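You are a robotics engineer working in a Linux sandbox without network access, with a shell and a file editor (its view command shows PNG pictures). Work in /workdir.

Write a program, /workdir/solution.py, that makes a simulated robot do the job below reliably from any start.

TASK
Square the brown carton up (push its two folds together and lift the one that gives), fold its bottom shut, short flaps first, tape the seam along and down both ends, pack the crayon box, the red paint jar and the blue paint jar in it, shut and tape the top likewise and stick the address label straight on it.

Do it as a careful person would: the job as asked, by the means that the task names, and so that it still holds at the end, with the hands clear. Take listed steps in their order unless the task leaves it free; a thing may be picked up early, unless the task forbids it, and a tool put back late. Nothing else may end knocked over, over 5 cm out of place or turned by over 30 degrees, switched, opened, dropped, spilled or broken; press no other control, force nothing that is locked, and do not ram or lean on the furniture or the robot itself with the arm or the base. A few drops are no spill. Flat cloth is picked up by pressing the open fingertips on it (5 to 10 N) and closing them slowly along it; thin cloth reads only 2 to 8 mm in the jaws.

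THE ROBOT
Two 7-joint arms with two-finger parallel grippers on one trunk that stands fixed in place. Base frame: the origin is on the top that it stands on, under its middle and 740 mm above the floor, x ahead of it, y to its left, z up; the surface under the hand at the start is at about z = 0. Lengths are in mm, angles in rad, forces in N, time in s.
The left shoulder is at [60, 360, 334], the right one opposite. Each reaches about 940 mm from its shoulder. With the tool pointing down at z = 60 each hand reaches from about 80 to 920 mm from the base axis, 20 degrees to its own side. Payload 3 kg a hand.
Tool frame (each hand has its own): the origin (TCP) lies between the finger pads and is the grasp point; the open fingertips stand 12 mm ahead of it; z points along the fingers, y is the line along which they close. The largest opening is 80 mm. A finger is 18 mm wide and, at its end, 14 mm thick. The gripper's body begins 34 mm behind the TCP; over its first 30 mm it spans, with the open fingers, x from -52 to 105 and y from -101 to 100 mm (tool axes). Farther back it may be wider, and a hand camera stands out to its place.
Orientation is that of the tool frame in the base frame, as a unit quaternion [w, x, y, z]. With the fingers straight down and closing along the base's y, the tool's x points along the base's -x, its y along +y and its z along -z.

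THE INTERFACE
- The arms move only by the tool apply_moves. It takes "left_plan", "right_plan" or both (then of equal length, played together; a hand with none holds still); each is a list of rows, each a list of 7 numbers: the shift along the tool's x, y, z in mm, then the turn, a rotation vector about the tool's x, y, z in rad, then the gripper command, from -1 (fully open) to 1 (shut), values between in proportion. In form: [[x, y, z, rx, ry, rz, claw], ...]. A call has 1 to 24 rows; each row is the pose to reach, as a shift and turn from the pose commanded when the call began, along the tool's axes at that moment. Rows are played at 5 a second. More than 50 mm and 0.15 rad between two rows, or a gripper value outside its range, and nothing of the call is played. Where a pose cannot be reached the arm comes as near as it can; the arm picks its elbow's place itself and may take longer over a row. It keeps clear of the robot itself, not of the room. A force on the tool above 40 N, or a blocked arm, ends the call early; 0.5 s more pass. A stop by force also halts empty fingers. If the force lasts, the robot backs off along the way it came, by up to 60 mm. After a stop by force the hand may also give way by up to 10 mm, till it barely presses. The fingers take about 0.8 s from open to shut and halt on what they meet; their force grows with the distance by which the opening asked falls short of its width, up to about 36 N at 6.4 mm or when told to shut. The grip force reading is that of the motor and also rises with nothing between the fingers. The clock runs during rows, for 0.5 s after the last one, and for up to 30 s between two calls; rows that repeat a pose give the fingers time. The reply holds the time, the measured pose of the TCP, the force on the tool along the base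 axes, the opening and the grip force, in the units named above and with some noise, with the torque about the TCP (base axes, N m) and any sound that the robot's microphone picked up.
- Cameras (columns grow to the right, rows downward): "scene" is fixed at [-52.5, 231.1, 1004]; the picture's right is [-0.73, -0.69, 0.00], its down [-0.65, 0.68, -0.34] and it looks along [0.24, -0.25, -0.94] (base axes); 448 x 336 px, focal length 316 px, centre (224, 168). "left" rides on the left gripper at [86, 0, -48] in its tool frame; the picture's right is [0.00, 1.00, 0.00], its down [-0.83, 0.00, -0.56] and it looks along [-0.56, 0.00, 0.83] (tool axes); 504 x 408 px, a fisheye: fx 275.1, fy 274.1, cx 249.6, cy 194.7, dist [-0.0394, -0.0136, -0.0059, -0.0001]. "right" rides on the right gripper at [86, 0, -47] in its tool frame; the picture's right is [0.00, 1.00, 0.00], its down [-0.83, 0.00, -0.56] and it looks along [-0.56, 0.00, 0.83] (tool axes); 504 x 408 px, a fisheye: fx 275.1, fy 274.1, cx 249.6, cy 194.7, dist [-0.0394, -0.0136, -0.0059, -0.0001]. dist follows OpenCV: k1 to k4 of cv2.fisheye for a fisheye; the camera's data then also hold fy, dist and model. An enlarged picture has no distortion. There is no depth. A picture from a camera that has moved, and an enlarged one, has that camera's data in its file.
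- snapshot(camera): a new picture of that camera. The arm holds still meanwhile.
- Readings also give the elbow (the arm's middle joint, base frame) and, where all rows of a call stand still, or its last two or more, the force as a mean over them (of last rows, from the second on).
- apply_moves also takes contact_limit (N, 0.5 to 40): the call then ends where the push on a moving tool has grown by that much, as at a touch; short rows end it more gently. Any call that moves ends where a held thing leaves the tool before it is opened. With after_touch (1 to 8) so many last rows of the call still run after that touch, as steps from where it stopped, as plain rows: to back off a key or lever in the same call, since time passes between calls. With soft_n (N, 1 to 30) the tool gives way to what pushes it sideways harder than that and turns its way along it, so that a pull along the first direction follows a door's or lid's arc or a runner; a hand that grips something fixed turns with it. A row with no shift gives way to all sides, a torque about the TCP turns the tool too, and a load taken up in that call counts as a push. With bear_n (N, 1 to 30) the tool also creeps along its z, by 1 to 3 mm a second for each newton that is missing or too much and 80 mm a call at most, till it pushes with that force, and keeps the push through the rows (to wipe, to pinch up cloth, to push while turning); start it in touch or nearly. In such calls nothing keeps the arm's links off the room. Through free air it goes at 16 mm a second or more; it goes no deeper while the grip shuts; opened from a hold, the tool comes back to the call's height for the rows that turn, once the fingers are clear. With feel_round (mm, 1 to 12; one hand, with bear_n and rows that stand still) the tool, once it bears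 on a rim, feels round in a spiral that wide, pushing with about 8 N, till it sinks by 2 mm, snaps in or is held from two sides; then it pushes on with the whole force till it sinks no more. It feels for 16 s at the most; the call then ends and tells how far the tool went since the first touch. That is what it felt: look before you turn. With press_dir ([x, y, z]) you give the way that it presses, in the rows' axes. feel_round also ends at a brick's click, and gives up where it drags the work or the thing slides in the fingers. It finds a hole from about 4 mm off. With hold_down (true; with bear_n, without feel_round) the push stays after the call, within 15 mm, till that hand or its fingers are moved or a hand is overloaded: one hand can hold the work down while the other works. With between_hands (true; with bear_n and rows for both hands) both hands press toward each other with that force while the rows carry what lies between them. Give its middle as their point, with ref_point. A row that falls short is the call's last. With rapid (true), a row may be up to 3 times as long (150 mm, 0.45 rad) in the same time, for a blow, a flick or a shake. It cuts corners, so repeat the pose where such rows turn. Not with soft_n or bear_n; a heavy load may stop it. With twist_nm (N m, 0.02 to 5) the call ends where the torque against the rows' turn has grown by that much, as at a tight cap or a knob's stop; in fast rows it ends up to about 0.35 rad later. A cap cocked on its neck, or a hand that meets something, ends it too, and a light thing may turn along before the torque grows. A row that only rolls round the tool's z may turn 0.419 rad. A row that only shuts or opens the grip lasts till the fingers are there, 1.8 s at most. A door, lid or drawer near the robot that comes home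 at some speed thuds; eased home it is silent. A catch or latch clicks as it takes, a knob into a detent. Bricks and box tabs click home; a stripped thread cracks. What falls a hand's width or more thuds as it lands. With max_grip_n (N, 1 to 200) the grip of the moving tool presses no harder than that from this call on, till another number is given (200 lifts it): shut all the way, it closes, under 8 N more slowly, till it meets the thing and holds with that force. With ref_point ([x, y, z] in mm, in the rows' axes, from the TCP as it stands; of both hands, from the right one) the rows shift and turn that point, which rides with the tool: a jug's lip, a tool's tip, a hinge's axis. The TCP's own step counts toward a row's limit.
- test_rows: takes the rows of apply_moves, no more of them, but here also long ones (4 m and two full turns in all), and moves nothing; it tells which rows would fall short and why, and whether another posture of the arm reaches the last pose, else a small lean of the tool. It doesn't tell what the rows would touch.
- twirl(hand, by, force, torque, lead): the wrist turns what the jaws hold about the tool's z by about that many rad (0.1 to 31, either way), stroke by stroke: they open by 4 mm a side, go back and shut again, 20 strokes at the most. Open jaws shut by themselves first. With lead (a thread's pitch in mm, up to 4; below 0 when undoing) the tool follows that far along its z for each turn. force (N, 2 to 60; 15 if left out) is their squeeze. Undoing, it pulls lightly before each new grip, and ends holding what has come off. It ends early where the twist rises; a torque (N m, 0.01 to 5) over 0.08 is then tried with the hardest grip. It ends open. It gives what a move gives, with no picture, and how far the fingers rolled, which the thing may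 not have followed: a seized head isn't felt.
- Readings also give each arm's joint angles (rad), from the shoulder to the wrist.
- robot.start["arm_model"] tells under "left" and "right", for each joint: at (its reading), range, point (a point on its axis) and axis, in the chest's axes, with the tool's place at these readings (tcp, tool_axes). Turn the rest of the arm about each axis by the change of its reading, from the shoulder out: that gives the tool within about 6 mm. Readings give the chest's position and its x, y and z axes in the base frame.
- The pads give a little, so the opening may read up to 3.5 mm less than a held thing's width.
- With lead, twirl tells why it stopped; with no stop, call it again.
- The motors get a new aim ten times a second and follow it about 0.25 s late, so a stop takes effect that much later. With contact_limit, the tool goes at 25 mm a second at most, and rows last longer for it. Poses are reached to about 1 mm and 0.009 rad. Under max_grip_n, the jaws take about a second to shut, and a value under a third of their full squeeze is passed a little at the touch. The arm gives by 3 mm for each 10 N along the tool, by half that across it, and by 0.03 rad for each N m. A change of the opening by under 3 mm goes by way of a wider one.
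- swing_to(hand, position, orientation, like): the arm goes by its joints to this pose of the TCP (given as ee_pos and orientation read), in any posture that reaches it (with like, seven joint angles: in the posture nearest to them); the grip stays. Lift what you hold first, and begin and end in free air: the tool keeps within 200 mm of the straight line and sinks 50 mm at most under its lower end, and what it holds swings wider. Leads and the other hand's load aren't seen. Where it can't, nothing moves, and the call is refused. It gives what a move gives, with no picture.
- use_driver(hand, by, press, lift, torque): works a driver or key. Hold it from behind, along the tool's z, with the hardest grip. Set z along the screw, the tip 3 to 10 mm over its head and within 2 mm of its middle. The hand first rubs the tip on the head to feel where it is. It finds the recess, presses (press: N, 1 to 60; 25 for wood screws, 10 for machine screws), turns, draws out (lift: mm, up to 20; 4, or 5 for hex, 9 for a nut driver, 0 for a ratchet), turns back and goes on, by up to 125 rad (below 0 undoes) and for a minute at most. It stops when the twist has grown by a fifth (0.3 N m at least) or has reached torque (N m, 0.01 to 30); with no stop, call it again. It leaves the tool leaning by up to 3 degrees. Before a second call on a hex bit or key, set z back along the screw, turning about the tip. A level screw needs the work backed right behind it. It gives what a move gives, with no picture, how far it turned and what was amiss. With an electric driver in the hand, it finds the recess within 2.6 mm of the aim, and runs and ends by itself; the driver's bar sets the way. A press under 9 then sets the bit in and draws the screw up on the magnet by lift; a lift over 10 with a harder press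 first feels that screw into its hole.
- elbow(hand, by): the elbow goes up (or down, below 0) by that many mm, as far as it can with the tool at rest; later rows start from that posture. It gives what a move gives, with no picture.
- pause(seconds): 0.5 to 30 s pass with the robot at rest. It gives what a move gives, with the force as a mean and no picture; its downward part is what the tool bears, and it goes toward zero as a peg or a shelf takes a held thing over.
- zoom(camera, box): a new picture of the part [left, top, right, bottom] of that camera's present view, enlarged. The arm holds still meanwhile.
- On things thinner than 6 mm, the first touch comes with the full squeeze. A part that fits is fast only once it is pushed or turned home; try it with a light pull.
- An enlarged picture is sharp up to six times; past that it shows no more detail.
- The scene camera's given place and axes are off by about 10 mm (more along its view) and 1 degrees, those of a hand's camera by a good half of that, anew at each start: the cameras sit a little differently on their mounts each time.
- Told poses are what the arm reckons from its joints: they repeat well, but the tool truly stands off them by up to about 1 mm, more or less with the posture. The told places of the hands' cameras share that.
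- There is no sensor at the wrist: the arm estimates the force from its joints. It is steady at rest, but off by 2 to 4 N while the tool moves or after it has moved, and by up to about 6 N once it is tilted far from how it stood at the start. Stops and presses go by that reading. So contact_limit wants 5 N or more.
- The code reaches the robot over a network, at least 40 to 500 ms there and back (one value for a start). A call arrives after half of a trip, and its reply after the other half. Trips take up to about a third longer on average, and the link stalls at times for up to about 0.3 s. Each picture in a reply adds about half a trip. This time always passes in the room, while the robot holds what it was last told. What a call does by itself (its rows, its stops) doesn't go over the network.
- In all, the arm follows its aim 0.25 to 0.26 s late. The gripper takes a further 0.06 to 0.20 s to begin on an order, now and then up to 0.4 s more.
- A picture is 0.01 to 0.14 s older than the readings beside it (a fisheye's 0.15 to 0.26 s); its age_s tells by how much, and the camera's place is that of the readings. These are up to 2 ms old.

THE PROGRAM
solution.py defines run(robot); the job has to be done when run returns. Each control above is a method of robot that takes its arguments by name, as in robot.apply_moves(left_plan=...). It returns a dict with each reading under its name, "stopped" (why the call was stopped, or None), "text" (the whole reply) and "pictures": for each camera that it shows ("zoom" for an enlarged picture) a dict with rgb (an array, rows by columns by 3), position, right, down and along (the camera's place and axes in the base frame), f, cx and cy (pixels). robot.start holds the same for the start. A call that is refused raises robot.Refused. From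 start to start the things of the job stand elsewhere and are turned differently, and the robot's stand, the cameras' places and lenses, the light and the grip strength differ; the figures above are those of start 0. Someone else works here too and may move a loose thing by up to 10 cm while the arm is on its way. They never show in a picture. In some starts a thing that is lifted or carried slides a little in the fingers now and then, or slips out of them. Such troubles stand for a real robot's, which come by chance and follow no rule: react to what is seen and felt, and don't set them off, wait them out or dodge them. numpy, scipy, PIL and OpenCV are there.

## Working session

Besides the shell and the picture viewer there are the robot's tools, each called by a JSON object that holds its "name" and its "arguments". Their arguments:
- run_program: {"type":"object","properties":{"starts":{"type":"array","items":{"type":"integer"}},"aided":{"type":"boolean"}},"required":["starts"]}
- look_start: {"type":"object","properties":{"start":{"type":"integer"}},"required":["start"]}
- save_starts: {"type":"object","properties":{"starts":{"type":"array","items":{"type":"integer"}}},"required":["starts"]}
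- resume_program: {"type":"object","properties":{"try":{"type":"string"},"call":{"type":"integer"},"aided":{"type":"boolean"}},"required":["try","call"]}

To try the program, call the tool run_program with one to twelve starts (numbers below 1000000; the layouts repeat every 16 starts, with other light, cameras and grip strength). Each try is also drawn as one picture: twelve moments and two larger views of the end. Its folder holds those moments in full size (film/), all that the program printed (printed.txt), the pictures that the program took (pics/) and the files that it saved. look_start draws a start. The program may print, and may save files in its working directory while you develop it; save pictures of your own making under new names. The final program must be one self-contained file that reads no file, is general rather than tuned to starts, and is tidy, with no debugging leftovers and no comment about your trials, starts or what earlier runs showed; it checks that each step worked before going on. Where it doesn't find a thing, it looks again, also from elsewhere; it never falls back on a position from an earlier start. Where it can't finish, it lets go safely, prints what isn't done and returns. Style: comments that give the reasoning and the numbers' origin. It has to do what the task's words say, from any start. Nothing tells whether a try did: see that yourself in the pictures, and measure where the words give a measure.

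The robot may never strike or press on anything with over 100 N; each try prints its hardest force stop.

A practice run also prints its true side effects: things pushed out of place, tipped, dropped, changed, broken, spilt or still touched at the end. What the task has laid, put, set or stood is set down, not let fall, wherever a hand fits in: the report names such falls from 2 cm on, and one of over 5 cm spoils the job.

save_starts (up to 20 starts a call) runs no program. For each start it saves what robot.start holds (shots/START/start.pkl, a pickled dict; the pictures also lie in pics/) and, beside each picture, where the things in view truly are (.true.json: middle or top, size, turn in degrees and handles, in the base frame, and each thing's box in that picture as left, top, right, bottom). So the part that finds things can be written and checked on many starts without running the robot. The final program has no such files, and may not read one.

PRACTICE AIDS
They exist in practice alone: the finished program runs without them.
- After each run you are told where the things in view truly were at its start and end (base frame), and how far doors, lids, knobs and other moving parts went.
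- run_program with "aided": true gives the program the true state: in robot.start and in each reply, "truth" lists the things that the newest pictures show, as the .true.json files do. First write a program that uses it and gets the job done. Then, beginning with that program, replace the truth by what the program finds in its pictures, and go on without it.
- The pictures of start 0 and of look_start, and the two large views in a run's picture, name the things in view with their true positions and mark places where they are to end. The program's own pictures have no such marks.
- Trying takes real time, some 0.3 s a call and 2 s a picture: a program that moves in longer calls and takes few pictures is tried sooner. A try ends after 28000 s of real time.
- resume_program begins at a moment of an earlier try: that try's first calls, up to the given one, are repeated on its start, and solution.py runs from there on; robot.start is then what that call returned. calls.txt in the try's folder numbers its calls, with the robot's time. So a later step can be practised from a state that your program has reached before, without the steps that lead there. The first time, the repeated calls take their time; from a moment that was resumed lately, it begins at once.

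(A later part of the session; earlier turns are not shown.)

{"name": "run_program", "arguments": {"starts": [128,129,130,131,132,133,134,135,138,141]}}

```text
start 128: the program ran to its end; ended at 1133 s after 534 calls; force stops 0; side effects: none; picture: runs/062_start128/film.png
truly, at the start (base frame, mm): crayon box middle [363.0, 158.0, 17.0], turned -40.0 degrees; brown carton inside top [73.0, -164.0, 74.0], turned -107.0 degrees; paint jar middle [389.0, 252.0, 26.0], turned -43.0 degrees; paint jar middle [455.0, 191.0, 26.0], turned -43.0 degrees; address label middle [39.0, 128.0, 75.0], turned -76.0 degrees; carton leaflet middle [514.0, -173.0, 133.0], turned -93.0 degrees; goods board middle [392.0, 188.0, 3.0], turned -43.0 degrees
truly, at the end (base frame, mm): brown carton middle [382.0, -116.0, 50.0], turned -80.0 degrees; brown carton inside top [311.0, -128.0, 8.0], turned -80.0 degrees; address label middle [268.0, -132.0, 100.0], turned -170.0 degrees; purple painting shirt middle [370.0, 541.0, 6.0], its own corners (two of the hem, then the upper outer ends) [[203.0, 310.0, 8.0], [536.0, 310.0, 3.0], [622.0, 655.0, 3.0], [118.0, 655.0, 8.0]], the middle of its top edge [370.0, 744.0, 6.0], 100% lying open; orange painting shirt middle [330.0, 541.0, 2.0], its own corners (two of the hem, then the upper outer ends) [[163.0, 310.0, 2.0], [497.0, 310.0, 2.0], [582.0, 656.0, 2.0], [78.0, 656.0, 3.0]], the middle of its top edge [330.0, 744.0, 2.0], 100% lying open; brown carton right top flap middle [322.0, -195.0, 92.0], turned to 93.8 degrees (shut 90.0, open 0.0); red tape gun middle [169.0, -534.0, 29.0], turned 10.0 degrees; brown carton right wall middle [328.0, -230.0, 50.0], turned to 89.0 degrees (shut 90.0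, open 0.0)
truly, parts that move: brown carton left top flap turns from 90 (shut) to 0 (open) degrees: 0 at the start, -147.1 to 156.3 on the way, 94.8 at the end; brown carton front top flap turns from 90 (shut) to 0 (open) degrees: 0 at the start, -98.4 to 90.6 on the way, 90.6 at the end; brown carton back top flap turns from 90 (shut) to 0 (open) degrees: 0 at the start, -99.7 to 90.6 on the way, 90.4 at the end; brown carton left wall turns from 90 (shut) to 0 (open) degrees: 2 at the start, 2 to 135 on the way, 89 at the end; brown carton back wall turns from 90 (shut) to 0 (open) degrees: 178 at the start, 45 to 178 on the way, 91 at the end; brown carton left bottom flap turns from 90 (shut) to 0 (open) degrees: 0 at the start, 0 to 149.6 on the way, 89.7 at the end; brown carton front bottom flap turns from 90 (shut) to 0 (open) degrees: 0 at the start, -1.4 to 90.4 on the way, 90 at the end; brown carton back bottom flap turns from 90 (shut) to 0 (open) degrees: 0 at the start, -1.5 to 90.4 on the way, 90 at the end
Trying again, as the red paint jar slipped out of the fingers.
The carton is packed, taped and labelled.

start 129: the program ran to its end; ended at 75 s after 39 calls; force stops 0; side effects: none; picture: runs/062_start129/film.png
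truly, at the start (base frame, mm): crayon box middle [285.0, 76.0, 17.0], turned 109.0 degrees; brown carton inside top [39.0, -184.0, 74.0], turned -73.0 degrees; paint jar middle [214.0, 9.0, 26.0], turned 106.0 degrees; paint jar middle [189.0, 96.0, 26.0], turned 106.0 degrees; address label middle [8.0, 148.0, 75.0], turned -77.0 degrees; carton leaflet middle [526.0, -138.0, 133.0], turned -97.0 degrees; brown carton right top flap middle [205.0, -312.0, 4.0], turned to -0.0 degrees (shut 90.0, open 0.0); red tape gun middle [165.0, -541.0, 29.0], turned 13.0 degrees; brown carton back top flap middle [200.0, -282.0, 11.0], turned to 0.0 degrees (shut 90.0, open 0.0); goods board middle [245.0, 65.0, 3.0], turned 106.0 degrees
truly, at the end (base frame, mm): brown carton middle [79.0, -172.0, 2.0], turned -73.0 degrees; crayon box middle [285.0, 76.0, 17.0], turned 109.0 degrees; brown carton inside top [39.0, -184.0, 74.0], turned -73.0 degrees; paint jar middle [214.0, 9.0, 26.0], turned 106.0 degrees; paint jar middle [189.0, 96.0, 26.0], turned 106.0 degrees; address label middle [8.0, 148.0, 75.0], turned -77.0 degrees; purple painting shirt middle [370.0, 541.0, 6.0], its own corners (two of the hem, then the upper outer ends) [[203.0, 310.0, 8.0], [536.0, 310.0, 3.0], [621.0, 655.0, 3.0], [118.0, 655.0, 8.0]], the middle of its top edge [370.0, 744.0, 6.0], 100% lying open; orange painting shirt middle [330.0, 541.0, 2.0], its own corners (two of the hem, then the upper outer ends) [[163.0, 310.0, 2.0], [497.0, 310.0, 2.0], [582.0, 656.0, 2.0], [77.0, 656.0, 3.0]], the middle of its top edge [330.0, 744.0, 2.0], 100% lying open; red tape gun middle [165.0, -541.0, 29.0], turned 13.0 degrees
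truly, parts that move: brown carton right top flap turns from 90 (shut) to 0 (open) degrees: -0 at the start, -0 to -0 on the way, -0 at the end; brown carton back top flap turns from 90 (shut) to 0 (open) degrees: 0 at the start, 0 to 0 on the way, 0 at the end; brown carton back wall turns from 90 (shut) to 0 (open) degrees: 178 at the start, 178 to 178 on the way, 178 at the end; brown carton front top flap turns from 90 (shut) to 0 (open) degrees: 0 at the start, 0 to 0 on the way, 0 at the end; brown carton left top flap turns from 90 (shut) to 0 (open) degrees: 0 at the start, 0 to 0 on the way, 0 at the end; brown carton left wall turns from 90 (shut) to 0 (open) degrees: 2 at the start, 2 to 2 on the way, 2 at the end; brown carton back bottom flap turns from 90 (shut) to 0 (open) degrees: 0 at the start, 0 to 0 on the way, 0 at the end; brown carton front bottom flap turns from 90 (shut) to 0 (open) degrees: 0 at the start, 0 to 0 on the way, 0 at the end
Trying again, as the right hand found no way to [557. -77. 342.].
Trying again, as the right hand found no way to [557. -77. 342.].
Trying again, as the right hand found no way to [557. -77. 342.].
Could not move the leaflet aside: the right hand found no way to [557. -77. 342.].
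Not done: move the leaflet aside; square the carton; stand it bottom up; fold the bottom shut; tape the bottom; turn the carton over; spread the top flaps; pack the crayon box; pack the red paint jar; pack the blue paint jar; fold the top shut; bring the carton to the taping place; tape the top; put the tape gun back; lay the label on; press the label on; take the carton off the leaflet's place; put the leaflet back.

start 130: the program ran to its end; ended at 1143 s after 521 calls; force stops 0; side effects: none; picture: runs/062_start130/film.png
truly, at the start (base frame, mm): brown carton middle [163.0, -136.0, 2.0], turned -106.0 degrees; crayon box middle [245.0, 188.0, 17.0], turned -111.0 degrees; brown carton inside top [123.0, -125.0, 74.0], turned -106.0 degrees; paint jar middle [343.0, 194.0, 26.0], turned -114.0 degrees; paint jar middle [306.0, 112.0, 26.0], turned -114.0 degrees; address label middle [6.0, 157.0, 75.0], turned -106.0 degrees; carton leaflet middle [516.0, -170.0, 133.0], turned -86.0 degrees; goods board middle [283.0, 171.0, 3.0], turned -114.0 degrees
truly, at the end (base frame, mm): brown carton middle [383.0, -118.0, 50.0], turned -80.0 degrees; brown carton inside top [312.0, -130.0, 8.0], turned -80.0 degrees; address label middle [273.0, -135.0, 100.0], turned -170.0 degrees; purple painting shirt middle [370.0, 541.0, 6.0], its own corners (two of the hem, then the upper outer ends) [[203.0, 310.0, 8.0], [536.0, 310.0, 3.0], [622.0, 655.0, 3.0], [118.0, 655.0, 8.0]], the middle of its top edge [370.0, 744.0, 6.0], 100% lying open; orange painting shirt middle [330.0, 541.0, 2.0], its own corners (two of the hem, then the upper outer ends) [[163.0, 310.0, 2.0], [497.0, 310.0, 2.0], [582.0, 656.0, 2.0], [78.0, 656.0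, 3.0]], the middle of its top edge [330.0, 744.0, 2.0], 100% lying open; brown carton right top flap middle [324.0, -195.0, 92.0], turned to 94.2 degrees (shut 90.0, open 0.0); red tape gun middle [167.0, -541.0, 29.0], turned 10.0 degrees; brown carton right wall middle [330.0, -230.0, 50.0], turned to 90.0 degrees (shut 90.0, open 0.0)
truly, parts that move: brown carton left top flap turns from 90 (shut) to 0 (open) degrees: 0 at the start, -148 to 157.3 on the way, 95.4 at the end; brown carton front top flap turns from 90 (shut) to 0 (open) degrees: 0 at the start, -99.7 to 90.7 on the way, 90.6 at the end; brown carton back top flap turns from 90 (shut) to 0 (open) degrees: 0 at the start, -99.8 to 90.7 on the way, 90.5 at the end; brown carton left wall turns from 90 (shut) to 0 (open) degrees: 2 at the start, 2 to 135 on the way, 90 at the end; brown carton back wall turns from 90 (shut) to 0 (open) degrees: 178 at the start, 45 to 178 on the way, 90 at the end; brown carton back bottom flap turns from 90 (shut) to 0 (open) degrees: 0 at the start, 0 to 90.4 on the way, 89.9 at the end; brown carton left bottom flap turns from 90 (shut) to 0 (open) degrees: 0 at the start, 0 to 149.8 on the way, 89.7 at the end; brown carton front bottom flap turns from 90 (shut) to 0 (open) degrees: 0 at the start, 0 to 90.4 on the way, 90 at the end
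The carton is packed, taped and labelled.

start 131: the program ran to its end; ended at 1274 s after 566 calls; force stops 0; side effects: none; picture: runs/062_start131/film.png
truly, at the start (base frame, mm): brown carton middle [148.0, -127.0, 2.0], turned -61.0 degrees; crayon box middle [386.0, 235.0, 17.0], turned 171.0 degrees; brown carton inside top [111.0, -147.0, 74.0], turned -61.0 degrees; paint jar middle [412.0, 141.0, 26.0], turned 168.0 degrees; paint jar middle [324.0, 160.0, 26.0], turned 168.0 degrees; address label middle [8.0, 129.0, 75.0], turned -68.0 degrees; carton leaflet middle [497.0, -146.0, 133.0], turned -82.0 degrees; brown carton right top flap middle [300.0, -237.0, 4.0], turned to -0.0 degrees (shut 90.0, open 0.0); brown carton back top flap middle [289.0, -209.0, 11.0], turned to 0.0 degrees (shut 90.0, open 0.0); goods board middle [377.0, 194.0, 3.0], turned 168.0 degrees; brown carton back wall middle [215.0, -250.0, 11.0], turned to 178.0 degrees (shut 90.0, open 0.0); brown carton front top flap middle [221.0, -87.0, 2.0], turned to 0.0 degrees (shut 90.0, open 0.0); brown carton left top flap middle [203.0, -62.0, 8.0], turned to 0.0 degrees (shut 90.0, open 0.0); brown carton back bottom flap middle [142.0, -290.0, 11.0], turned to 0.0 degrees (shut 90.0, open 0.0)
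truly, at the end (base frame, mm): brown carton middle [370.0, -118.0, 50.0], turned -80.0 degrees; brown carton inside top [300.0, -130.0, 8.0], turned -80.0 degrees; address label middle [260.0, -134.0, 100.0], turned -170.0 degrees; purple painting shirt middle [370.0, 541.0, 6.0], its own corners (two of the hem, then the upper outer ends) [[203.0, 310.0, 8.0], [536.0, 310.0, 3.0], [621.0, 655.0, 3.0], [118.0, 655.0, 8.0]], the middle of its top edge [370.0, 744.0, 6.0], 100% lying open; orange painting shirt middle [330.0, 541.0, 2.0], its own corners (two of the hem, then the upper outer ends) [[163.0, 310.0, 2.0], [497.0, 310.0, 2.0], [582.0, 656.0, 2.0], [77.0, 656.0, 3.0]], the middle of its top edge [330.0, 744.0, 2.0], 100% lying open; brown carton right top flap middle [311.0, -196.0, 92.0], turned to 94.1 degrees (shut 90.0, open 0.0); brown carton right wall middle [317.0, -231.0, 50.0], turned to 89.9 degrees (shut 90.0, open 0.0); red tape gun middle [137.0, -552.0, 29.0], turned 16.0 degrees
truly, parts that move: brown carton right top flap turns from 90 (shut) to 0 (open) degrees: -0 at the start, -145.1 to 155 on the way, 94.1 at the end; brown carton back top flap turns from 90 (shut) to 0 (open) degrees: 0 at the start, -100.1 to 90.7 on the way, 90.4 at the end; brown carton back wall turns from 90 (shut) to 0 (open) degrees: 178 at the start, 45 to 178 on the way, 90.1 at the end; brown carton front top flap turns from 90 (shut) to 0 (open) degrees: 0 at the start, -101.3 to 90.7 on the way, 90.6 at the end; brown carton left top flap turns from 90 (shut) to 0 (open) degrees: 0 at the start, -146.9 to 156.5 on the way, 94.8 at the end; brown carton back bottom flap turns from 90 (shut) to 0 (open) degrees: 0 at the start, 0 to 90.4 on the way, 89.9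 at the end; brown carton left wall turns from 90 (shut) to 0 (open) degrees: 2 at the start, 2 to 135 on the way, 89.9 at the end; brown carton front bottom flap turns from 90 (shut) to 0 (open) degrees: 0 at the start, 0 to 90.4 on the way, 90 at the end
Trying again, as the tape gun slid in the fingers.
The carton is packed, taped and labelled.

start 132: the program ran to its end; ended at 1152 s after 528 calls; force stops 0; side effects: none; picture: runs/062_start132/film.png
truly, at the start (base frame, mm): crayon box middle [325.0, 256.0, 17.0], turned 179.0 degrees; brown carton inside top [68.0, -165.0, 74.0], turned -90.0 degrees; paint jar middle [364.0, 166.0, 26.0], turned 176.0 degrees; paint jar middle [274.0, 172.0, 26.0], turned 176.0 degrees; address label middle [22.0, 165.0, 75.0], turned -90.0 degrees; carton leaflet middle [510.0, -165.0, 133.0], turned -90.0 degrees; goods board middle [322.0, 214.0, 3.0], turned 176.0 degrees
truly, at the end (base frame, mm): brown carton middle [382.0, -118.0, 50.0], turned -80.0 degrees; brown carton inside top [311.0, -131.0, 8.0], turned -80.0 degrees; address label middle [275.0, -135.0, 100.0], turned -170.0 degrees; purple painting shirt middle [370.0, 541.0, 6.0], its own corners (two of the hem, then the upper outer ends) [[203.0, 310.0, 8.0], [536.0, 310.0, 3.0], [622.0, 655.0, 3.0], [118.0, 655.0, 8.0]], the middle of its top edge [370.0, 744.0, 6.0], 100% lying open; orange painting shirt middle [330.0, 541.0, 2.0], its own corners (two of the hem, then the upper outer ends) [[163.0, 310.0, 2.0], [497.0, 310.0, 2.0], [582.0, 656.0, 2.0], [78.0, 656.0, 3.0]], the middle of its top edge [330.0, 744.0, 2.0], 100% lying open; red tape gun middle [175.0, -536.0, 29.0], turned 10.0 degrees; brown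 carton right top flap middle [323.0, -195.0, 92.0], turned to 94.0 degrees (shut 90.0, open 0.0); brown carton right wall middle [329.0, -230.0, 50.0], turned to 90.6 degrees (shut 90.0, open 0.0)
truly, parts that move: brown carton back top flap turns from 90 (shut) to 0 (open) degrees: 0 at the start, -100.9 to 90.6 on the way, 90.4 at the end; brown carton front top flap turns from 90 (shut) to 0 (open) degrees: 0 at the start, -100.1 to 90.6 on the way, 90.5 at the end; brown carton left top flap turns from 90 (shut) to 0 (open) degrees: 0 at the start, -145.7 to 155.9 on the way, 94.5 at the end; brown carton back wall turns from 90 (shut) to 0 (open) degrees: 178 at the start, 45 to 178 on the way, 89.4 at the end; brown carton left wall turns from 90 (shut) to 0 (open) degrees: 2 at the start, 2 to 135 on the way, 90.6 at the end; brown carton back bottom flap turns from 90 (shut) to 0 (open) degrees: 0 at the start, 0 to 90.4 on the way, 89.9 at the end; brown carton front bottom flap turns from 90 (shut) to 0 (open) degrees: 0 at the start, 0 to 90.3 on the way, 90 at the end; brown carton left bottom flap turns from 90 (shut) to 0 (open) degrees: 0 at the start, 0 to 149.3 on the way, 89.7 at the end
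Trying again, as the tape gun slipped out of the fingers.
The carton is packed, taped and labelled.

start 133: the program ran to its end; ended at 1135 s after 517 calls; force stops 0; side effects: none; picture: runs/062_start133/film.png
truly, at the start (base frame, mm): crayon box middle [235.0, 63.0, 17.0], turned -37.0 degrees; brown carton inside top [68.0, -165.0, 74.0], turned -90.0 degrees; paint jar middle [257.0, 158.0, 26.0], turned -40.0 degrees; paint jar middle [325.0, 100.0, 26.0], turned -40.0 degrees; address label middle [22.0, 165.0, 75.0], turned -90.0 degrees; carton leaflet middle [510.0, -165.0, 133.0], turned -90.0 degrees
truly, at the end (base frame, mm): brown carton middle [370.0, -148.0, 50.0], turned -80.0 degrees; brown carton inside top [299.0, -160.0, 8.0], turned -80.0 degrees; address label middle [264.0, -165.0, 100.0], turned -170.0 degrees; purple painting shirt middle [370.0, 541.0, 6.0], its own corners (two of the hem, then the upper outer ends) [[203.0, 310.0, 8.0], [536.0, 310.0, 3.0], [622.0, 655.0, 3.0], [118.0, 655.0, 8.0]], the middle of its top edge [370.0, 744.0, 6.0], 100% lying open; orange painting shirt middle [330.0, 541.0, 2.0], its own corners (two of the hem, then the upper outer ends) [[163.0, 310.0, 2.0], [497.0, 310.0, 2.0], [582.0, 656.0, 2.0], [78.0, 656.0, 3.0]], the middle of its top edge [330.0, 744.0, 2.0], 100% lying open; brown carton right top flap middle [311.0, -226.0, 92.0], turned to 93.6 degrees (shut 90.0, open 0.0); brown carton right wall middle [317.0, -261.0, 50.0], turned to 89.9 degrees (shut 90.0, open 0.0); red tape gun middle [174.0, -537.0, 29.0], turned 10.0 degrees; brown carton front top flap middle [335.0, -154.0, 98.0], turned to 90.6 degrees (shut 90.0, open 0.0)
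truly, parts that move: brown carton back top flap turns from 90 (shut) to 0 (open) degrees: 0 at the start, -100.9 to 90.6 on the way, 90.4 at the end; brown carton right top flap turns from 90 (shut) to 0 (open) degrees: -0 at the start, -144 to 154.2 on the way, 93.6 at the end; brown carton front top flap turns from 90 (shut) to 0 (open) degrees: 0 at the start, -99.6 to 90.6 on the way, 90.6 at the end; brown carton left top flap turns from 90 (shut) to 0 (open) degrees: 0 at the start, -147.9 to 157.3 on the way, 95.4 at the end; brown carton back wall turns from 90 (shut) to 0 (open) degrees: 178 at the start, 45 to 178 on the way, 90.1 at the end; brown carton left wall turns from 90 (shut) to 0 (open) degrees: 2 at the start, 2 to 135 on the way, 89.9 at the end; brown carton back bottom flap turns from 90 (shut) to 0 (open) degrees: 0 at the start, 0 to 90.4 on the way, 89.9 at the end; brown carton front bottom flap turns from 90 (shut) to 0 (open) degrees: 0 at the start, 0 to 90.3 on the way, 89.9 at the end
The carton is packed, taped and labelled.

start 134: the program ran to its end; ended at 1091 s after 521 calls; force stops 0; side effects: none; picture: runs/062_start134/film.png
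truly, at the start (base frame, mm): crayon box middle [321.0, 199.0, 17.0], turned 103.0 degrees; brown carton inside top [68.0, -165.0, 74.0], turned -90.0 degrees; paint jar middle [243.0, 140.0, 26.0], turned 100.0 degrees; paint jar middle [228.0, 229.0, 26.0], turned 100.0 degrees; address label middle [22.0, 165.0, 75.0], turned -90.0 degrees; carton leaflet middle [510.0, -165.0, 133.0], turned -90.0 degrees; brown carton left top flap middle [190.0, -135.0, 8.0], turned to 0.0 degrees (shut 90.0, open 0.0); brown carton front top flap middle [194.0, -165.0, 2.0], turned to 0.0 degrees (shut 90.0, open 0.0); goods board middle [280.0, 192.0, 3.0], turned 100.0 degrees; brown carton back top flap middle [194.0, -305.0, 11.0], turned to 0.0 degrees (shut 90.0, open 0.0); brown carton left wall middle [111.0, -135.0, 8.0], turned to 2.0 degrees (shut 90.0, open 0.0)
truly, at the end (base frame, mm): brown carton middle [372.0, -118.0, 50.0], turned -80.0 degrees; brown carton inside top [302.0, -131.0, 8.0], turned -80.0 degrees; address label middle [266.0, -133.0, 100.0], turned -170.0 degrees; purple painting shirt middle [370.0, 541.0, 6.0], its own corners (two of the hem, then the upper outer ends) [[203.0, 310.0, 8.0], [536.0, 310.0, 3.0], [622.0, 655.0, 3.0], [118.0, 655.0, 8.0]], the middle of its top edge [370.0, 744.0, 6.0], 100% lying open; orange painting shirt middle [330.0, 541.0, 2.0], its own corners (two of the hem, then the upper outer ends) [[163.0, 310.0, 2.0], [497.0, 310.0, 2.0], [582.0, 656.0, 2.0], [78.0, 656.0, 3.0]], the middle of its top edge [330.0, 744.0, 2.0], 100% lying open; red tape gun middle [174.0, -538.0, 29.0], turned 10.0 degrees; brown carton right top flap middle [314.0, -195.0, 92.0], turned to 94.1 degrees (shut 90.0, open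 0.0); brown carton right wall middle [320.0, -230.0, 50.0], turned to 90.9 degrees (shut 90.0, open 0.0)
truly, parts that move: brown carton left top flap turns from 90 (shut) to 0 (open) degrees: 0 at the start, -147.5 to 154.9 on the way, 93.8 at the end; brown carton front top flap turns from 90 (shut) to 0 (open) degrees: 0 at the start, -99.2 to 90.6 on the way, 90.5 at the end; brown carton back top flap turns from 90 (shut) to 0 (open) degrees: 0 at the start, -100.7 to 90.6 on the way, 90.3 at the end; brown carton left wall turns from 90 (shut) to 0 (open) degrees: 2 at the start, 2 to 135 on the way, 90.9 at the end; brown carton back wall turns from 90 (shut) to 0 (open) degrees: 178 at the start, 45 to 178 on the way, 89.1 at the end; brown carton back bottom flap turns from 90 (shut) to 0 (open) degrees: 0 at the start, 0 to 90.3 on the way, 89.9 at the end; brown carton front bottom flap turns from 90 (shut) to 0 (open) degrees: 0 at the start, 0 to 90.3 on the way, 90 at the end; brown carton left bottom flap turns from 90 (shut) to 0 (open) degrees: 0 at the start, 0 to 151.1 on the way, 89.7 at the end
The carton is packed, taped and labelled.

start 135: the program ran to its end; ended at 717 s after 297 calls; force stops 0; side effects: none; picture: runs/062_start135/film.png
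truly, at the start (base frame, mm): crayon box middle [348.0, 145.0, 17.0], turned 21.0 degrees; brown carton inside top [81.0, -87.0, 74.0], turned -88.0 degrees; paint jar middle [278.0, 213.0, 26.0], turned 18.0 degrees; paint jar middle [364.0, 241.0, 26.0], turned 18.0 degrees; address label middle [27.0, 177.0, 75.0], turned -113.0 degrees; carton leaflet middle [492.0, -173.0, 133.0], turned -92.0 degrees; purple painting shirt middle [370.0, 541.0, 6.0], its own corners (two of the hem, then the upper outer ends) [[203.0, 310.0, 8.0], [536.0, 310.0, 3.0], [622.0, 655.0, 3.0], [118.0, 655.0, 8.0]], the middle of its top edge [370.0, 744.0, 6.0], 100% lying open; orange painting shirt middle [330.0, 541.0, 2.0], its own corners (two of the hem, then the upper outer ends) [[163.0, 310.0, 2.0], [497.0, 310.0, 2.0], [582.0, 656.0, 2.0], [78.0, 656.0, 3.0]], the middle of its top edge [330.0, 744.0, 2.0], 100% lying open
truly, at the end (base frame, mm): brown carton middle [511.0, -204.0, 50.0], turned -71.0 degrees; crayon box middle [251.0, 60.0, 26.0], turned 13.0 degrees; brown carton inside top [443.0, -228.0, 8.0], turned -71.0 degrees; paint jar middle [278.0, 213.0, 26.0], turned 18.0 degrees; paint jar middle [364.0, 241.0, 26.0], turned 18.0 degrees; address label middle [27.0, 177.0, 75.0], turned -113.0 degrees; brown carton right top flap middle [486.0, -356.0, 102.0], turned to -77.0 degrees (shut 90.0, open 0.0); brown carton back top flap middle [347.0, -258.0, 120.0], turned to -51.9 degrees (shut 90.0, open 0.0); brown carton right wall middle [475.0, -323.0, 50.0], turned to 90.8 degrees (shut 90.0, open 0.0); red tape gun middle [252.0, -552.0, 29.0], turned 10.0 degrees; purple painting shirt middle [370.0, 541.0, 6.0], its own corners (two of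 the hem, then the upper outer ends) [[203.0, 310.0, 8.0], [536.0, 310.0, 3.0], [622.0, 655.0, 3.0], [118.0, 655.0, 8.0]], the middle of its top edge [370.0, 744.0, 6.0], 100% lying open; orange painting shirt middle [330.0, 541.0, 2.0], its own corners (two of the hem, then the upper outer ends) [[163.0, 310.0, 2.0], [497.0, 310.0, 2.0], [582.0, 656.0, 2.0], [78.0, 656.0, 3.0]], the middle of its top edge [330.0, 744.0, 2.0], 100% lying open; brown carton back wall middle [374.0, -249.0, 50.0], turned to 89.2 degrees (shut 90.0, open 0.0); brown carton front top flap middle [537.0, -195.0, 120.0], turned to -51.5 degrees (shut 90.0, open 0.0); brown carton right bottom flap middle [464.0, -289.0, 6.0], turned to 89.9 degrees (shut 90.0, open 0.0)
truly, parts that move: brown carton back top flap turns from 90 (shut) to 0 (open) degrees: 0 at the start, -100.2 to 1.8 on the way, -51.9 at the end; brown carton front top flap turns from 90 (shut) to 0 (open) degrees: 0 at the start, -99.8 to 1.1 on the way, -51.5 at the end; brown carton left top flap turns from 90 (shut) to 0 (open) degrees: 0 at the start, -145.8 to 0.5 on the way, -77.3 at the end; brown carton back wall turns from 90 (shut) to 0 (open) degrees: 178 at the start, 45 to 178 on the way, 89.2 at the end; brown carton back bottom flap turns from 90 (shut) to 0 (open) degrees: 0 at the start, 0 to 90.4 on the way, 90 at the end; brown carton left wall turns from 90 (shut) to 0 (open) degrees: 2 at the start, 2 to 135 on the way, 90.8 at the end; brown carton left bottom flap turns from 90 (shut) to 0 (open) degrees: 0 at the start, 0 to 150.4 on the way, 89.9 at the end; brown carton front bottom flap turns from 90 (shut) to 0 (open) degrees: 0 at the start, 0 to 90.3 on the way, 90.2 at the end
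Trying again, as the crayon box slipped out of the fingers.
Trying again, as the left hand found no way to [276.  64. 116.].
Trying again, as the left hand found no way to [276.  64. 116.].
Could not pack the crayon box: the left hand found no way to [276.  64. 116.].
Not done: pack the crayon box; pack the red paint jar; pack the blue paint jar; fold the top shut; bring the carton to the taping place; tape the top; put the tape gun back; lay the label on; press the label on; take the carton off the leaflet's place; put the leaflet back.

start 138: the program ran to its end; ended at 74 s after 39 calls; force stops 0; side effects: none; picture: runs/062_start138/film.png
truly, at the start (base frame, mm): crayon box middle [214.0, 38.0, 17.0], turned -86.0 degrees; paint jar middle [300.0, 84.0, 26.0], turned -89.0 degrees; paint jar middle [301.0, -6.0, 26.0], turned -89.0 degrees; address label middle [7.0, 149.0, 75.0], turned -105.0 degrees; carton leaflet middle [514.0, -176.0, 133.0], turned -97.0 degrees; red tape gun middle [172.0, -545.0, 29.0], turned 16.0 degrees; goods board middle [256.0, 38.0, 3.0], turned -89.0 degrees
truly, at the end (base frame, mm): brown carton middle [92.0, -181.0, 2.0], turned -86.0 degrees; crayon box middle [214.0, 38.0, 17.0], turned -86.0 degrees; brown carton inside top [50.0, -184.0, 74.0], turned -86.0 degrees; paint jar middle [300.0, 84.0, 26.0], turned -89.0 degrees; paint jar middle [301.0, -6.0, 26.0], turned -89.0 degrees; address label middle [7.0, 149.0, 75.0], turned -105.0 degrees; purple painting shirt middle [370.0, 541.0, 6.0], its own corners (two of the hem, then the upper outer ends) [[203.0, 310.0, 8.0], [536.0, 310.0, 3.0], [621.0, 655.0, 3.0], [118.0, 655.0, 8.0]], the middle of its top edge [370.0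, 744.0, 6.0], 100% lying open; orange painting shirt middle [330.0, 541.0, 2.0], its own corners (two of the hem, then the upper outer ends) [[163.0, 310.0, 2.0], [497.0, 310.0, 2.0], [582.0, 656.0, 2.0], [77.0, 656.0, 3.0]], the middle of its top edge [330.0, 744.0, 2.0], 100% lying open; red tape gun middle [172.0, -545.0, 29.0], turned 16.0 degrees
truly, parts that move: brown carton back top flap turns from 90 (shut) to 0 (open) degrees: 0 at the start, 0 to 0 on the way, 0 at the end; brown carton left top flap turns from 90 (shut) to 0 (open) degrees: 0 at the start, 0 to 0 on the way, 0 at the end; brown carton back wall turns from 90 (shut) to 0 (open) degrees: 178 at the start, 178 to 178 on the way, 178 at the end; brown carton left wall turns from 90 (shut) to 0 (open) degrees: 2 at the start, 2 to 2 on the way, 2 at the end; brown carton back bottom flap turns from 90 (shut) to 0 (open) degrees: 0 at the start, 0 to 0 on the way, 0 at the end; brown carton left bottom flap turns from 90 (shut) to 0 (open) degrees: 0 at the start, 0 to 0 on the way, 0 at the end; brown carton front bottom flap turns from 90 (shut) to 0 (open) degrees: 0 at the start, 0 to 0 on the way, 0 at the end; brown carton front top flap turns from 90 (shut) to 0 (open) degrees: 0 at the start, 0 to 0 on the way, 0 at the end
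Trying again, as the right hand found no way to [ 546. -115.  342.].
Trying again, as the right hand found no way to [ 546. -115.  342.].
Trying again, as the right hand found no way to [ 546. -115.  342.].
Could not move the leaflet aside: the right hand found no way to [ 546. -115.  342.].
Not done: move the leaflet aside; square the carton; stand it bottom up; fold the bottom shut; tape the bottom; turn the carton over; spread the top flaps; pack the crayon box; pack the red paint jar; pack the blue paint jar; fold the top shut; bring the carton to the taping place; tape the top; put the tape gun back; lay the label on; press the label on; take the carton off the leaflet's place; put the leaflet back.

start 141: the program ran to its end; ended at 1087 s after 535 calls; force stops 1, the hardest at 40 N; side effects: none; picture: runs/062_start141/film.png
truly, at the start (base frame, mm): crayon box middle [308.0, 177.0, 17.0], turned -179.0 degrees; brown carton inside top [85.0, -130.0, 74.0], turned -95.0 degrees; paint jar middle [350.0, 89.0, 26.0], turned 178.0 degrees; paint jar middle [260.0, 92.0, 26.0], turned 178.0 degrees; address label middle [41.0, 169.0, 75.0], turned -84.0 degrees; carton leaflet middle [499.0, -191.0, 133.0], turned -95.0 degrees; goods board middle [306.0, 135.0, 3.0], turned 178.0 degrees; purple painting shirt middle [370.0, 541.0, 6.0], its own corners (two of the hem, then the upper outer ends) [[203.0, 310.0, 8.0], [536.0, 310.0, 3.0], [622.0, 655.0, 3.0], [118.0, 655.0, 8.0]], the middle of its top edge [370.0, 744.0, 6.0], 100% lying open; orange painting shirt middle [330.0, 541.0, 2.0], its own corners (two of the hem, then the upper outer ends) [[163.0, 310.0, 2.0], [497.0, 310.0, 2.0], [582.0, 656.0, 2.0], [78.0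, 656.0, 3.0]], the middle of its top edge [330.0, 744.0, 2.0], 100% lying open
truly, at the end (base frame, mm): brown carton middle [360.0, -118.0, 50.0], turned -80.0 degrees; brown carton inside top [289.0, -130.0, 8.0], turned -80.0 degrees; address label middle [251.0, -136.0, 100.0], turned -170.0 degrees; purple painting shirt middle [370.0, 541.0, 6.0], its own corners (two of the hem, then the upper outer ends) [[203.0, 310.0, 8.0], [536.0, 310.0, 3.0], [622.0, 655.0, 3.0], [118.0, 655.0, 8.0]], the middle of its top edge [370.0, 744.0, 6.0], 100% lying open; orange painting shirt middle [330.0, 541.0, 2.0], its own corners (two of the hem, then the upper outer ends) [[163.0, 310.0, 2.0], [497.0, 310.0, 2.0], [582.0, 656.0, 2.0], [78.0, 656.0, 3.0]], the middle of its top edge [330.0, 744.0, 2.0], 100% lying open; brown carton right top flap middle [301.0, -195.0, 92.0], turned to 93.7 degrees (shut 90.0, open 0.0); carton leaflet middle [498.0, -192.0, 133.0], turned -94.0 degrees; brown carton right wall middle [307.0, -230.0, 50.0], turned to 90.2 degrees (shut 90.0, open 0.0); red tape gun middle [131.0, -537.0, 29.0], turned 9.0 degrees
truly, parts that move: brown carton back top flap turns from 90 (shut) to 0 (open) degrees: 0 at the start, -100 to 90.7 on the way, 90.5 at the end; brown carton front top flap turns from 90 (shut) to 0 (open) degrees: 0 at the start, -98.5 to 90.7 on the way, 90.6 at the end; brown carton left top flap turns from 90 (shut) to 0 (open) degrees: 0 at the start, -148.1 to 156.4 on the way, 94.8 at the end; brown carton back wall turns from 90 (shut) to 0 (open) degrees: 178 at the start, 45 to 178 on the way, 89.8 at the end; brown carton left wall turns from 90 (shut) to 0 (open) degrees: 2 at the start, 2 to 135 on the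 way, 90.2 at the end; brown carton back bottom flap turns from 90 (shut) to 0 (open) degrees: 0 at the start, 0 to 90.4 on the way, 90 at the end; brown carton front bottom flap turns from 90 (shut) to 0 (open) degrees: 0 at the start, 0 to 90.4 on the way, 90 at the end; brown carton left bottom flap turns from 90 (shut) to 0 (open) degrees: 0 at the start, 0 to 149.6 on the way, 89.7 at the end
The carton is packed, taped and labelled.
```

```bash
cd /workdir; python3 lg.py 062_start129 1 | cut -c1-220 | tail -12; python3 lg.py 062_start135 1 | cut -c1-240 | tail -40; python3 lg.py 062_start141 1 | grep -i "force\|stopped" | cut -c1-300 | head
```

```text
32 s0 spot blue paint jar 230 sup 0.99 [190.6 96.3] 0.00 moved 121.8
32 s0 spot goods board 80 sup 0.94 [245.4 65.4] -73.9 moved 15.6
34 s1 STEP 1 move the leaflet aside clock 64.6 cpu 25
35 s1 choices right 51 (-22 room0@(8, 16)/41)
35 s1 FAILED the right hand found no way to [557. -77. 342.] move_leaflet > reach_for > approach > travel
35 s1 choices right 52 (-22 room0@(8, 16)/41)
35 s1 FAILED the right hand found no way to [557. -77. 342.] move_leaflet > reach_for > approach > travel
35 s1 choices right 52 (-22 room0@(8, 16)/41)
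35 s1 FAILED the right hand found no way to [557. -77. 342.] move_leaflet > reach_for > approach > travel
35 s1 choices right 49 (-22 room0@(8, 16)/41)
35 s1 FAILED the right hand found no way to [557. -77. 342.] move_leaflet > reach_for > approach > travel
39 s1 DONE
185 s5 refused right [0.84 -0.71 -1.62 2.58 2.36 -0.38 -0.54] it found no way there; nothing moved
192 s5 spot tape gun 16 sup 0.84 [249.5 -551.4] 8.98 moved 1.49
201 s5 spot carton 30 sup 0.98 [456.2 -144.6] 104.6 moved 2.12
201 s5 tape 1 (2.50 2.50 2.40 2.40 2.40 2.40 2.40 2.30)
201 s5 tape 1 (2.40 2.40 2.30 2.40 2.20 2.20 2.30 2.10)
201 s5 tape 1 (0.70 0.60 0.60 0.50 0.40 0.40 0.40 0.30 0.30 0.30 0.30 0.30 0.30 0.40 0.40 0.40 0.50 0.60 0.70 0.80 0.90 1.00 1.10 1.30 1.40)
201 s5 tape 1 (2.00 2.00 1.90 1.80 1.70 1.80 1.70 1.80 1.80 1.90 1.80 1.90 1.90 1.80 1.60 1.40 1.10 0.70 0.50 0.40 0.30 0.20 0.20 0.20 0.20)
201 s6 STEP 6 turn the carton over clock 511.3 cpu 83
201 s6 place [443.0 -226.0] 108.0 6
209 s6 swing left [451.7 62.7 220.2] q [0.70 0.04 0.02 2.31 -0.31 0.91 -0.02] off 0.23 None
214 s6 spot carton 16 sup 0.96 [453.8 -143.9] 104.7 moved 2.61
216 s6 squeeze 0 9.70
217 s6 squeeze 0 8.39
227 s6 spot carton 16 sup 0.96 [443.2 -219.6] 106.8 moved 2.04
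229 s6 squeeze 0 9.21
230 s6 squeeze 0 9.76
232 s7 STEP 7 spread the top flaps clock 581.4 cpu 91
241 s7 spot carton 16 sup 0.97 [443.2 -226.0] 109.2 moved 0.25
243 s7 fold short -152 None -152.0 [-3.50 3.50 4.00] [-0.80 -4.80 2.80]
251 s7 spot carton 16 sup 0.82 [443.2 -227.8] 109.1 moved 1.75
253 s7 fold long -118 None -118.0 [-6.50 0.50 8.40] [5.00 5.80 11.1]
255 s8 STEP 8 pack the crayon box clock 637.5 cpu 96
259 s8 spot crayon box 16 sup 0.97 [347.5 145.3] -69.5 moved 1.68
261 s8 take crayon box 50.5
263 s8 rows left t 653.0 [367.4 -32.8 199.1] err [-60.7 231.8 0.35] 0.25 F [1.40 -0.40 -2.40] w 0.00 q [0.62 0.10 0.17 2.32 0.61 0.89 0.65] row 9 (left hand): the held thing left the tool
264 s8 lost? 0.00
265 s8 FAILED the crayon box slipped out of the fingers pack > move > move_both > follow > check_hold
268 s8 spot crayon box 16 sup 0.00 [403.8 -35.7] -71.4 moved 14.5
268 s8 spot crayon box 130 sup 0.39 [250.8 53.9] -75.4 moved 162.9
271 s8 spot crayon box 200 sup 0.19 [248.5 47.3] -76.5 moved 161.7
277 s8 spot crayon box 200 sup 0.19 [247.4 47.3] -77.6 moved 162.7
283 s8 spot crayon box 200 sup 0.21 [251.2 59.3] -78.2 moved 165.2
289 s8 spot crayon box 200 sup 0.45 [251.7 58.8] -77.1 moved 164.6
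290 s8 choices left 85 (-68 other0@(16, 13)/25)
290 s8 FAILED the left hand found no way to [276.  64. 116.] pack > reach_for > approach > travel
291 s8 choices left 86 (-18 other0@(19, 12)/25)
291 s8 FAILED the left hand found no way to [276.  64. 116.] pack > reach_for > approach > travel
291 s8 choices left 88 (-17 other0@(19, 12)/25)
291 s8 FAILED the left hand found no way to [276.  64. 116.] pack > reach_for > approach > travel
296 s8 DONE
62 s2 rows right t 134.7 [457.7 -437.2 14.3] err [-0.21 0.95 6.79] 0.00 F [0.90 1.10 -0.60] w 50.5 q [-0.29 0.40 0.09 2.54 0.86 0.37 0.59] row 8 (right hand): the force on the tool passed its limit at 40 N (the readings are from after t
```

```bash
cd /workdir; python3 ev.py 40 | cut -c1-200 | tail -50; cat ev.py
```

```text
040_start14 ['19:None+19 left[312.7 245.9 162.4]']
043_start14 ['33:None+33 left[295.8 157.8 130.8]']
045_start14 ['13:None+13 left[385.8 161.6 188.8]']
054_start22 ['380:gun+42 right[231.2 -572.1 132.3]']
056_start17 ['136:hub 0.41 [0.75 0.00 -1.25]', '171:gun+36 right[210.0 -577.0 31.9]']
056_start3 ['442:gun+73 left[-31.2 116.8 94.6]']
058_start101 ['147:hub 0.01 [-0.75 0.00 -16.8]']
058_start104 ['337:hub 0.64 [1.00 0.00 -2.50]']
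058_start105 ['284:jar+1 left[237.3 112.5 110.0]', '396:gun+8 right[612.4 -491.3 309.7]']
058_start114 ['257:jar+1 left[343.2 195.8 110.2]', '268:jar+1 left[361.8 179.2 110.5]']
059_start116 ['246:box+2 left[397.4 -144.6 198.9]', '398:gun+42 right[328.4 -479.3 95.2]']
059_start118 ['426:hub 0.08 [-6.00 0.00 6.75]', '453:hub 0.03 [-9.00 0.00 -14.0]']
062_start128 ['267:jar+1 left[390.4 253.0 111.1]']
062_start131 ['167:hub 0.38 [3.75 2.75 0.00]', '394:hub 0.50 [2.75 2.50 0.00]', '429:hub 0.49 [3.75 2.75 -0.25]']
062_start132 ['420:gun+5 right[439.3 -394.9 181.2]']
062_start135 ['263:box+2 left[367.4 -32.8 199.1]']
Counter({'gun': 125, 'leaflet': 91, 'jar': 90, 'box': 45, 'label': 42})
import glob,re,sys,collections
cnt=collections.Counter()
for d in sorted(glob.glob('runs/*')):
    if int(d[5:8])<int(sys.argv[1]): continue
    try: L=open(d+'/log.txt').read().splitlines()
    except: continue
    held=None; ev=[]; n0=0
    for l in L:
        m=re.match(r'\s*#(\d+) (.*)',l)
        if not m: continue
        n,b=int(m[1]),m[2]
        if b.startswith('take '): held=' '.join(b.split()[1:-1]).split()[-1]; cnt[held]+=1; n0=n
        if 'held thing left' in b and not b.startswith(('FAILED','CRASH')): ev.append(f"{n}:{held}+{n-n0} {b.split()[1]}{re.search(r'[[].*?]',b)[0]}")
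        if b.startswith('hub') and (float(b.split()[1])<0.7): ev.append(f'{n}:{b}')
    if ev: print(d[5:],ev)
print(cnt)/workdir/ev.py:13: FutureWarning: Possible nested set at position 1
  if 'held thing left' in b and not b.startswith(('FAILED','CRASH')): ev.append(f"{n}:{held}+{n-n0} {b.split()[1]}{re.search(r'[[].*?]',b)[0]}")
```

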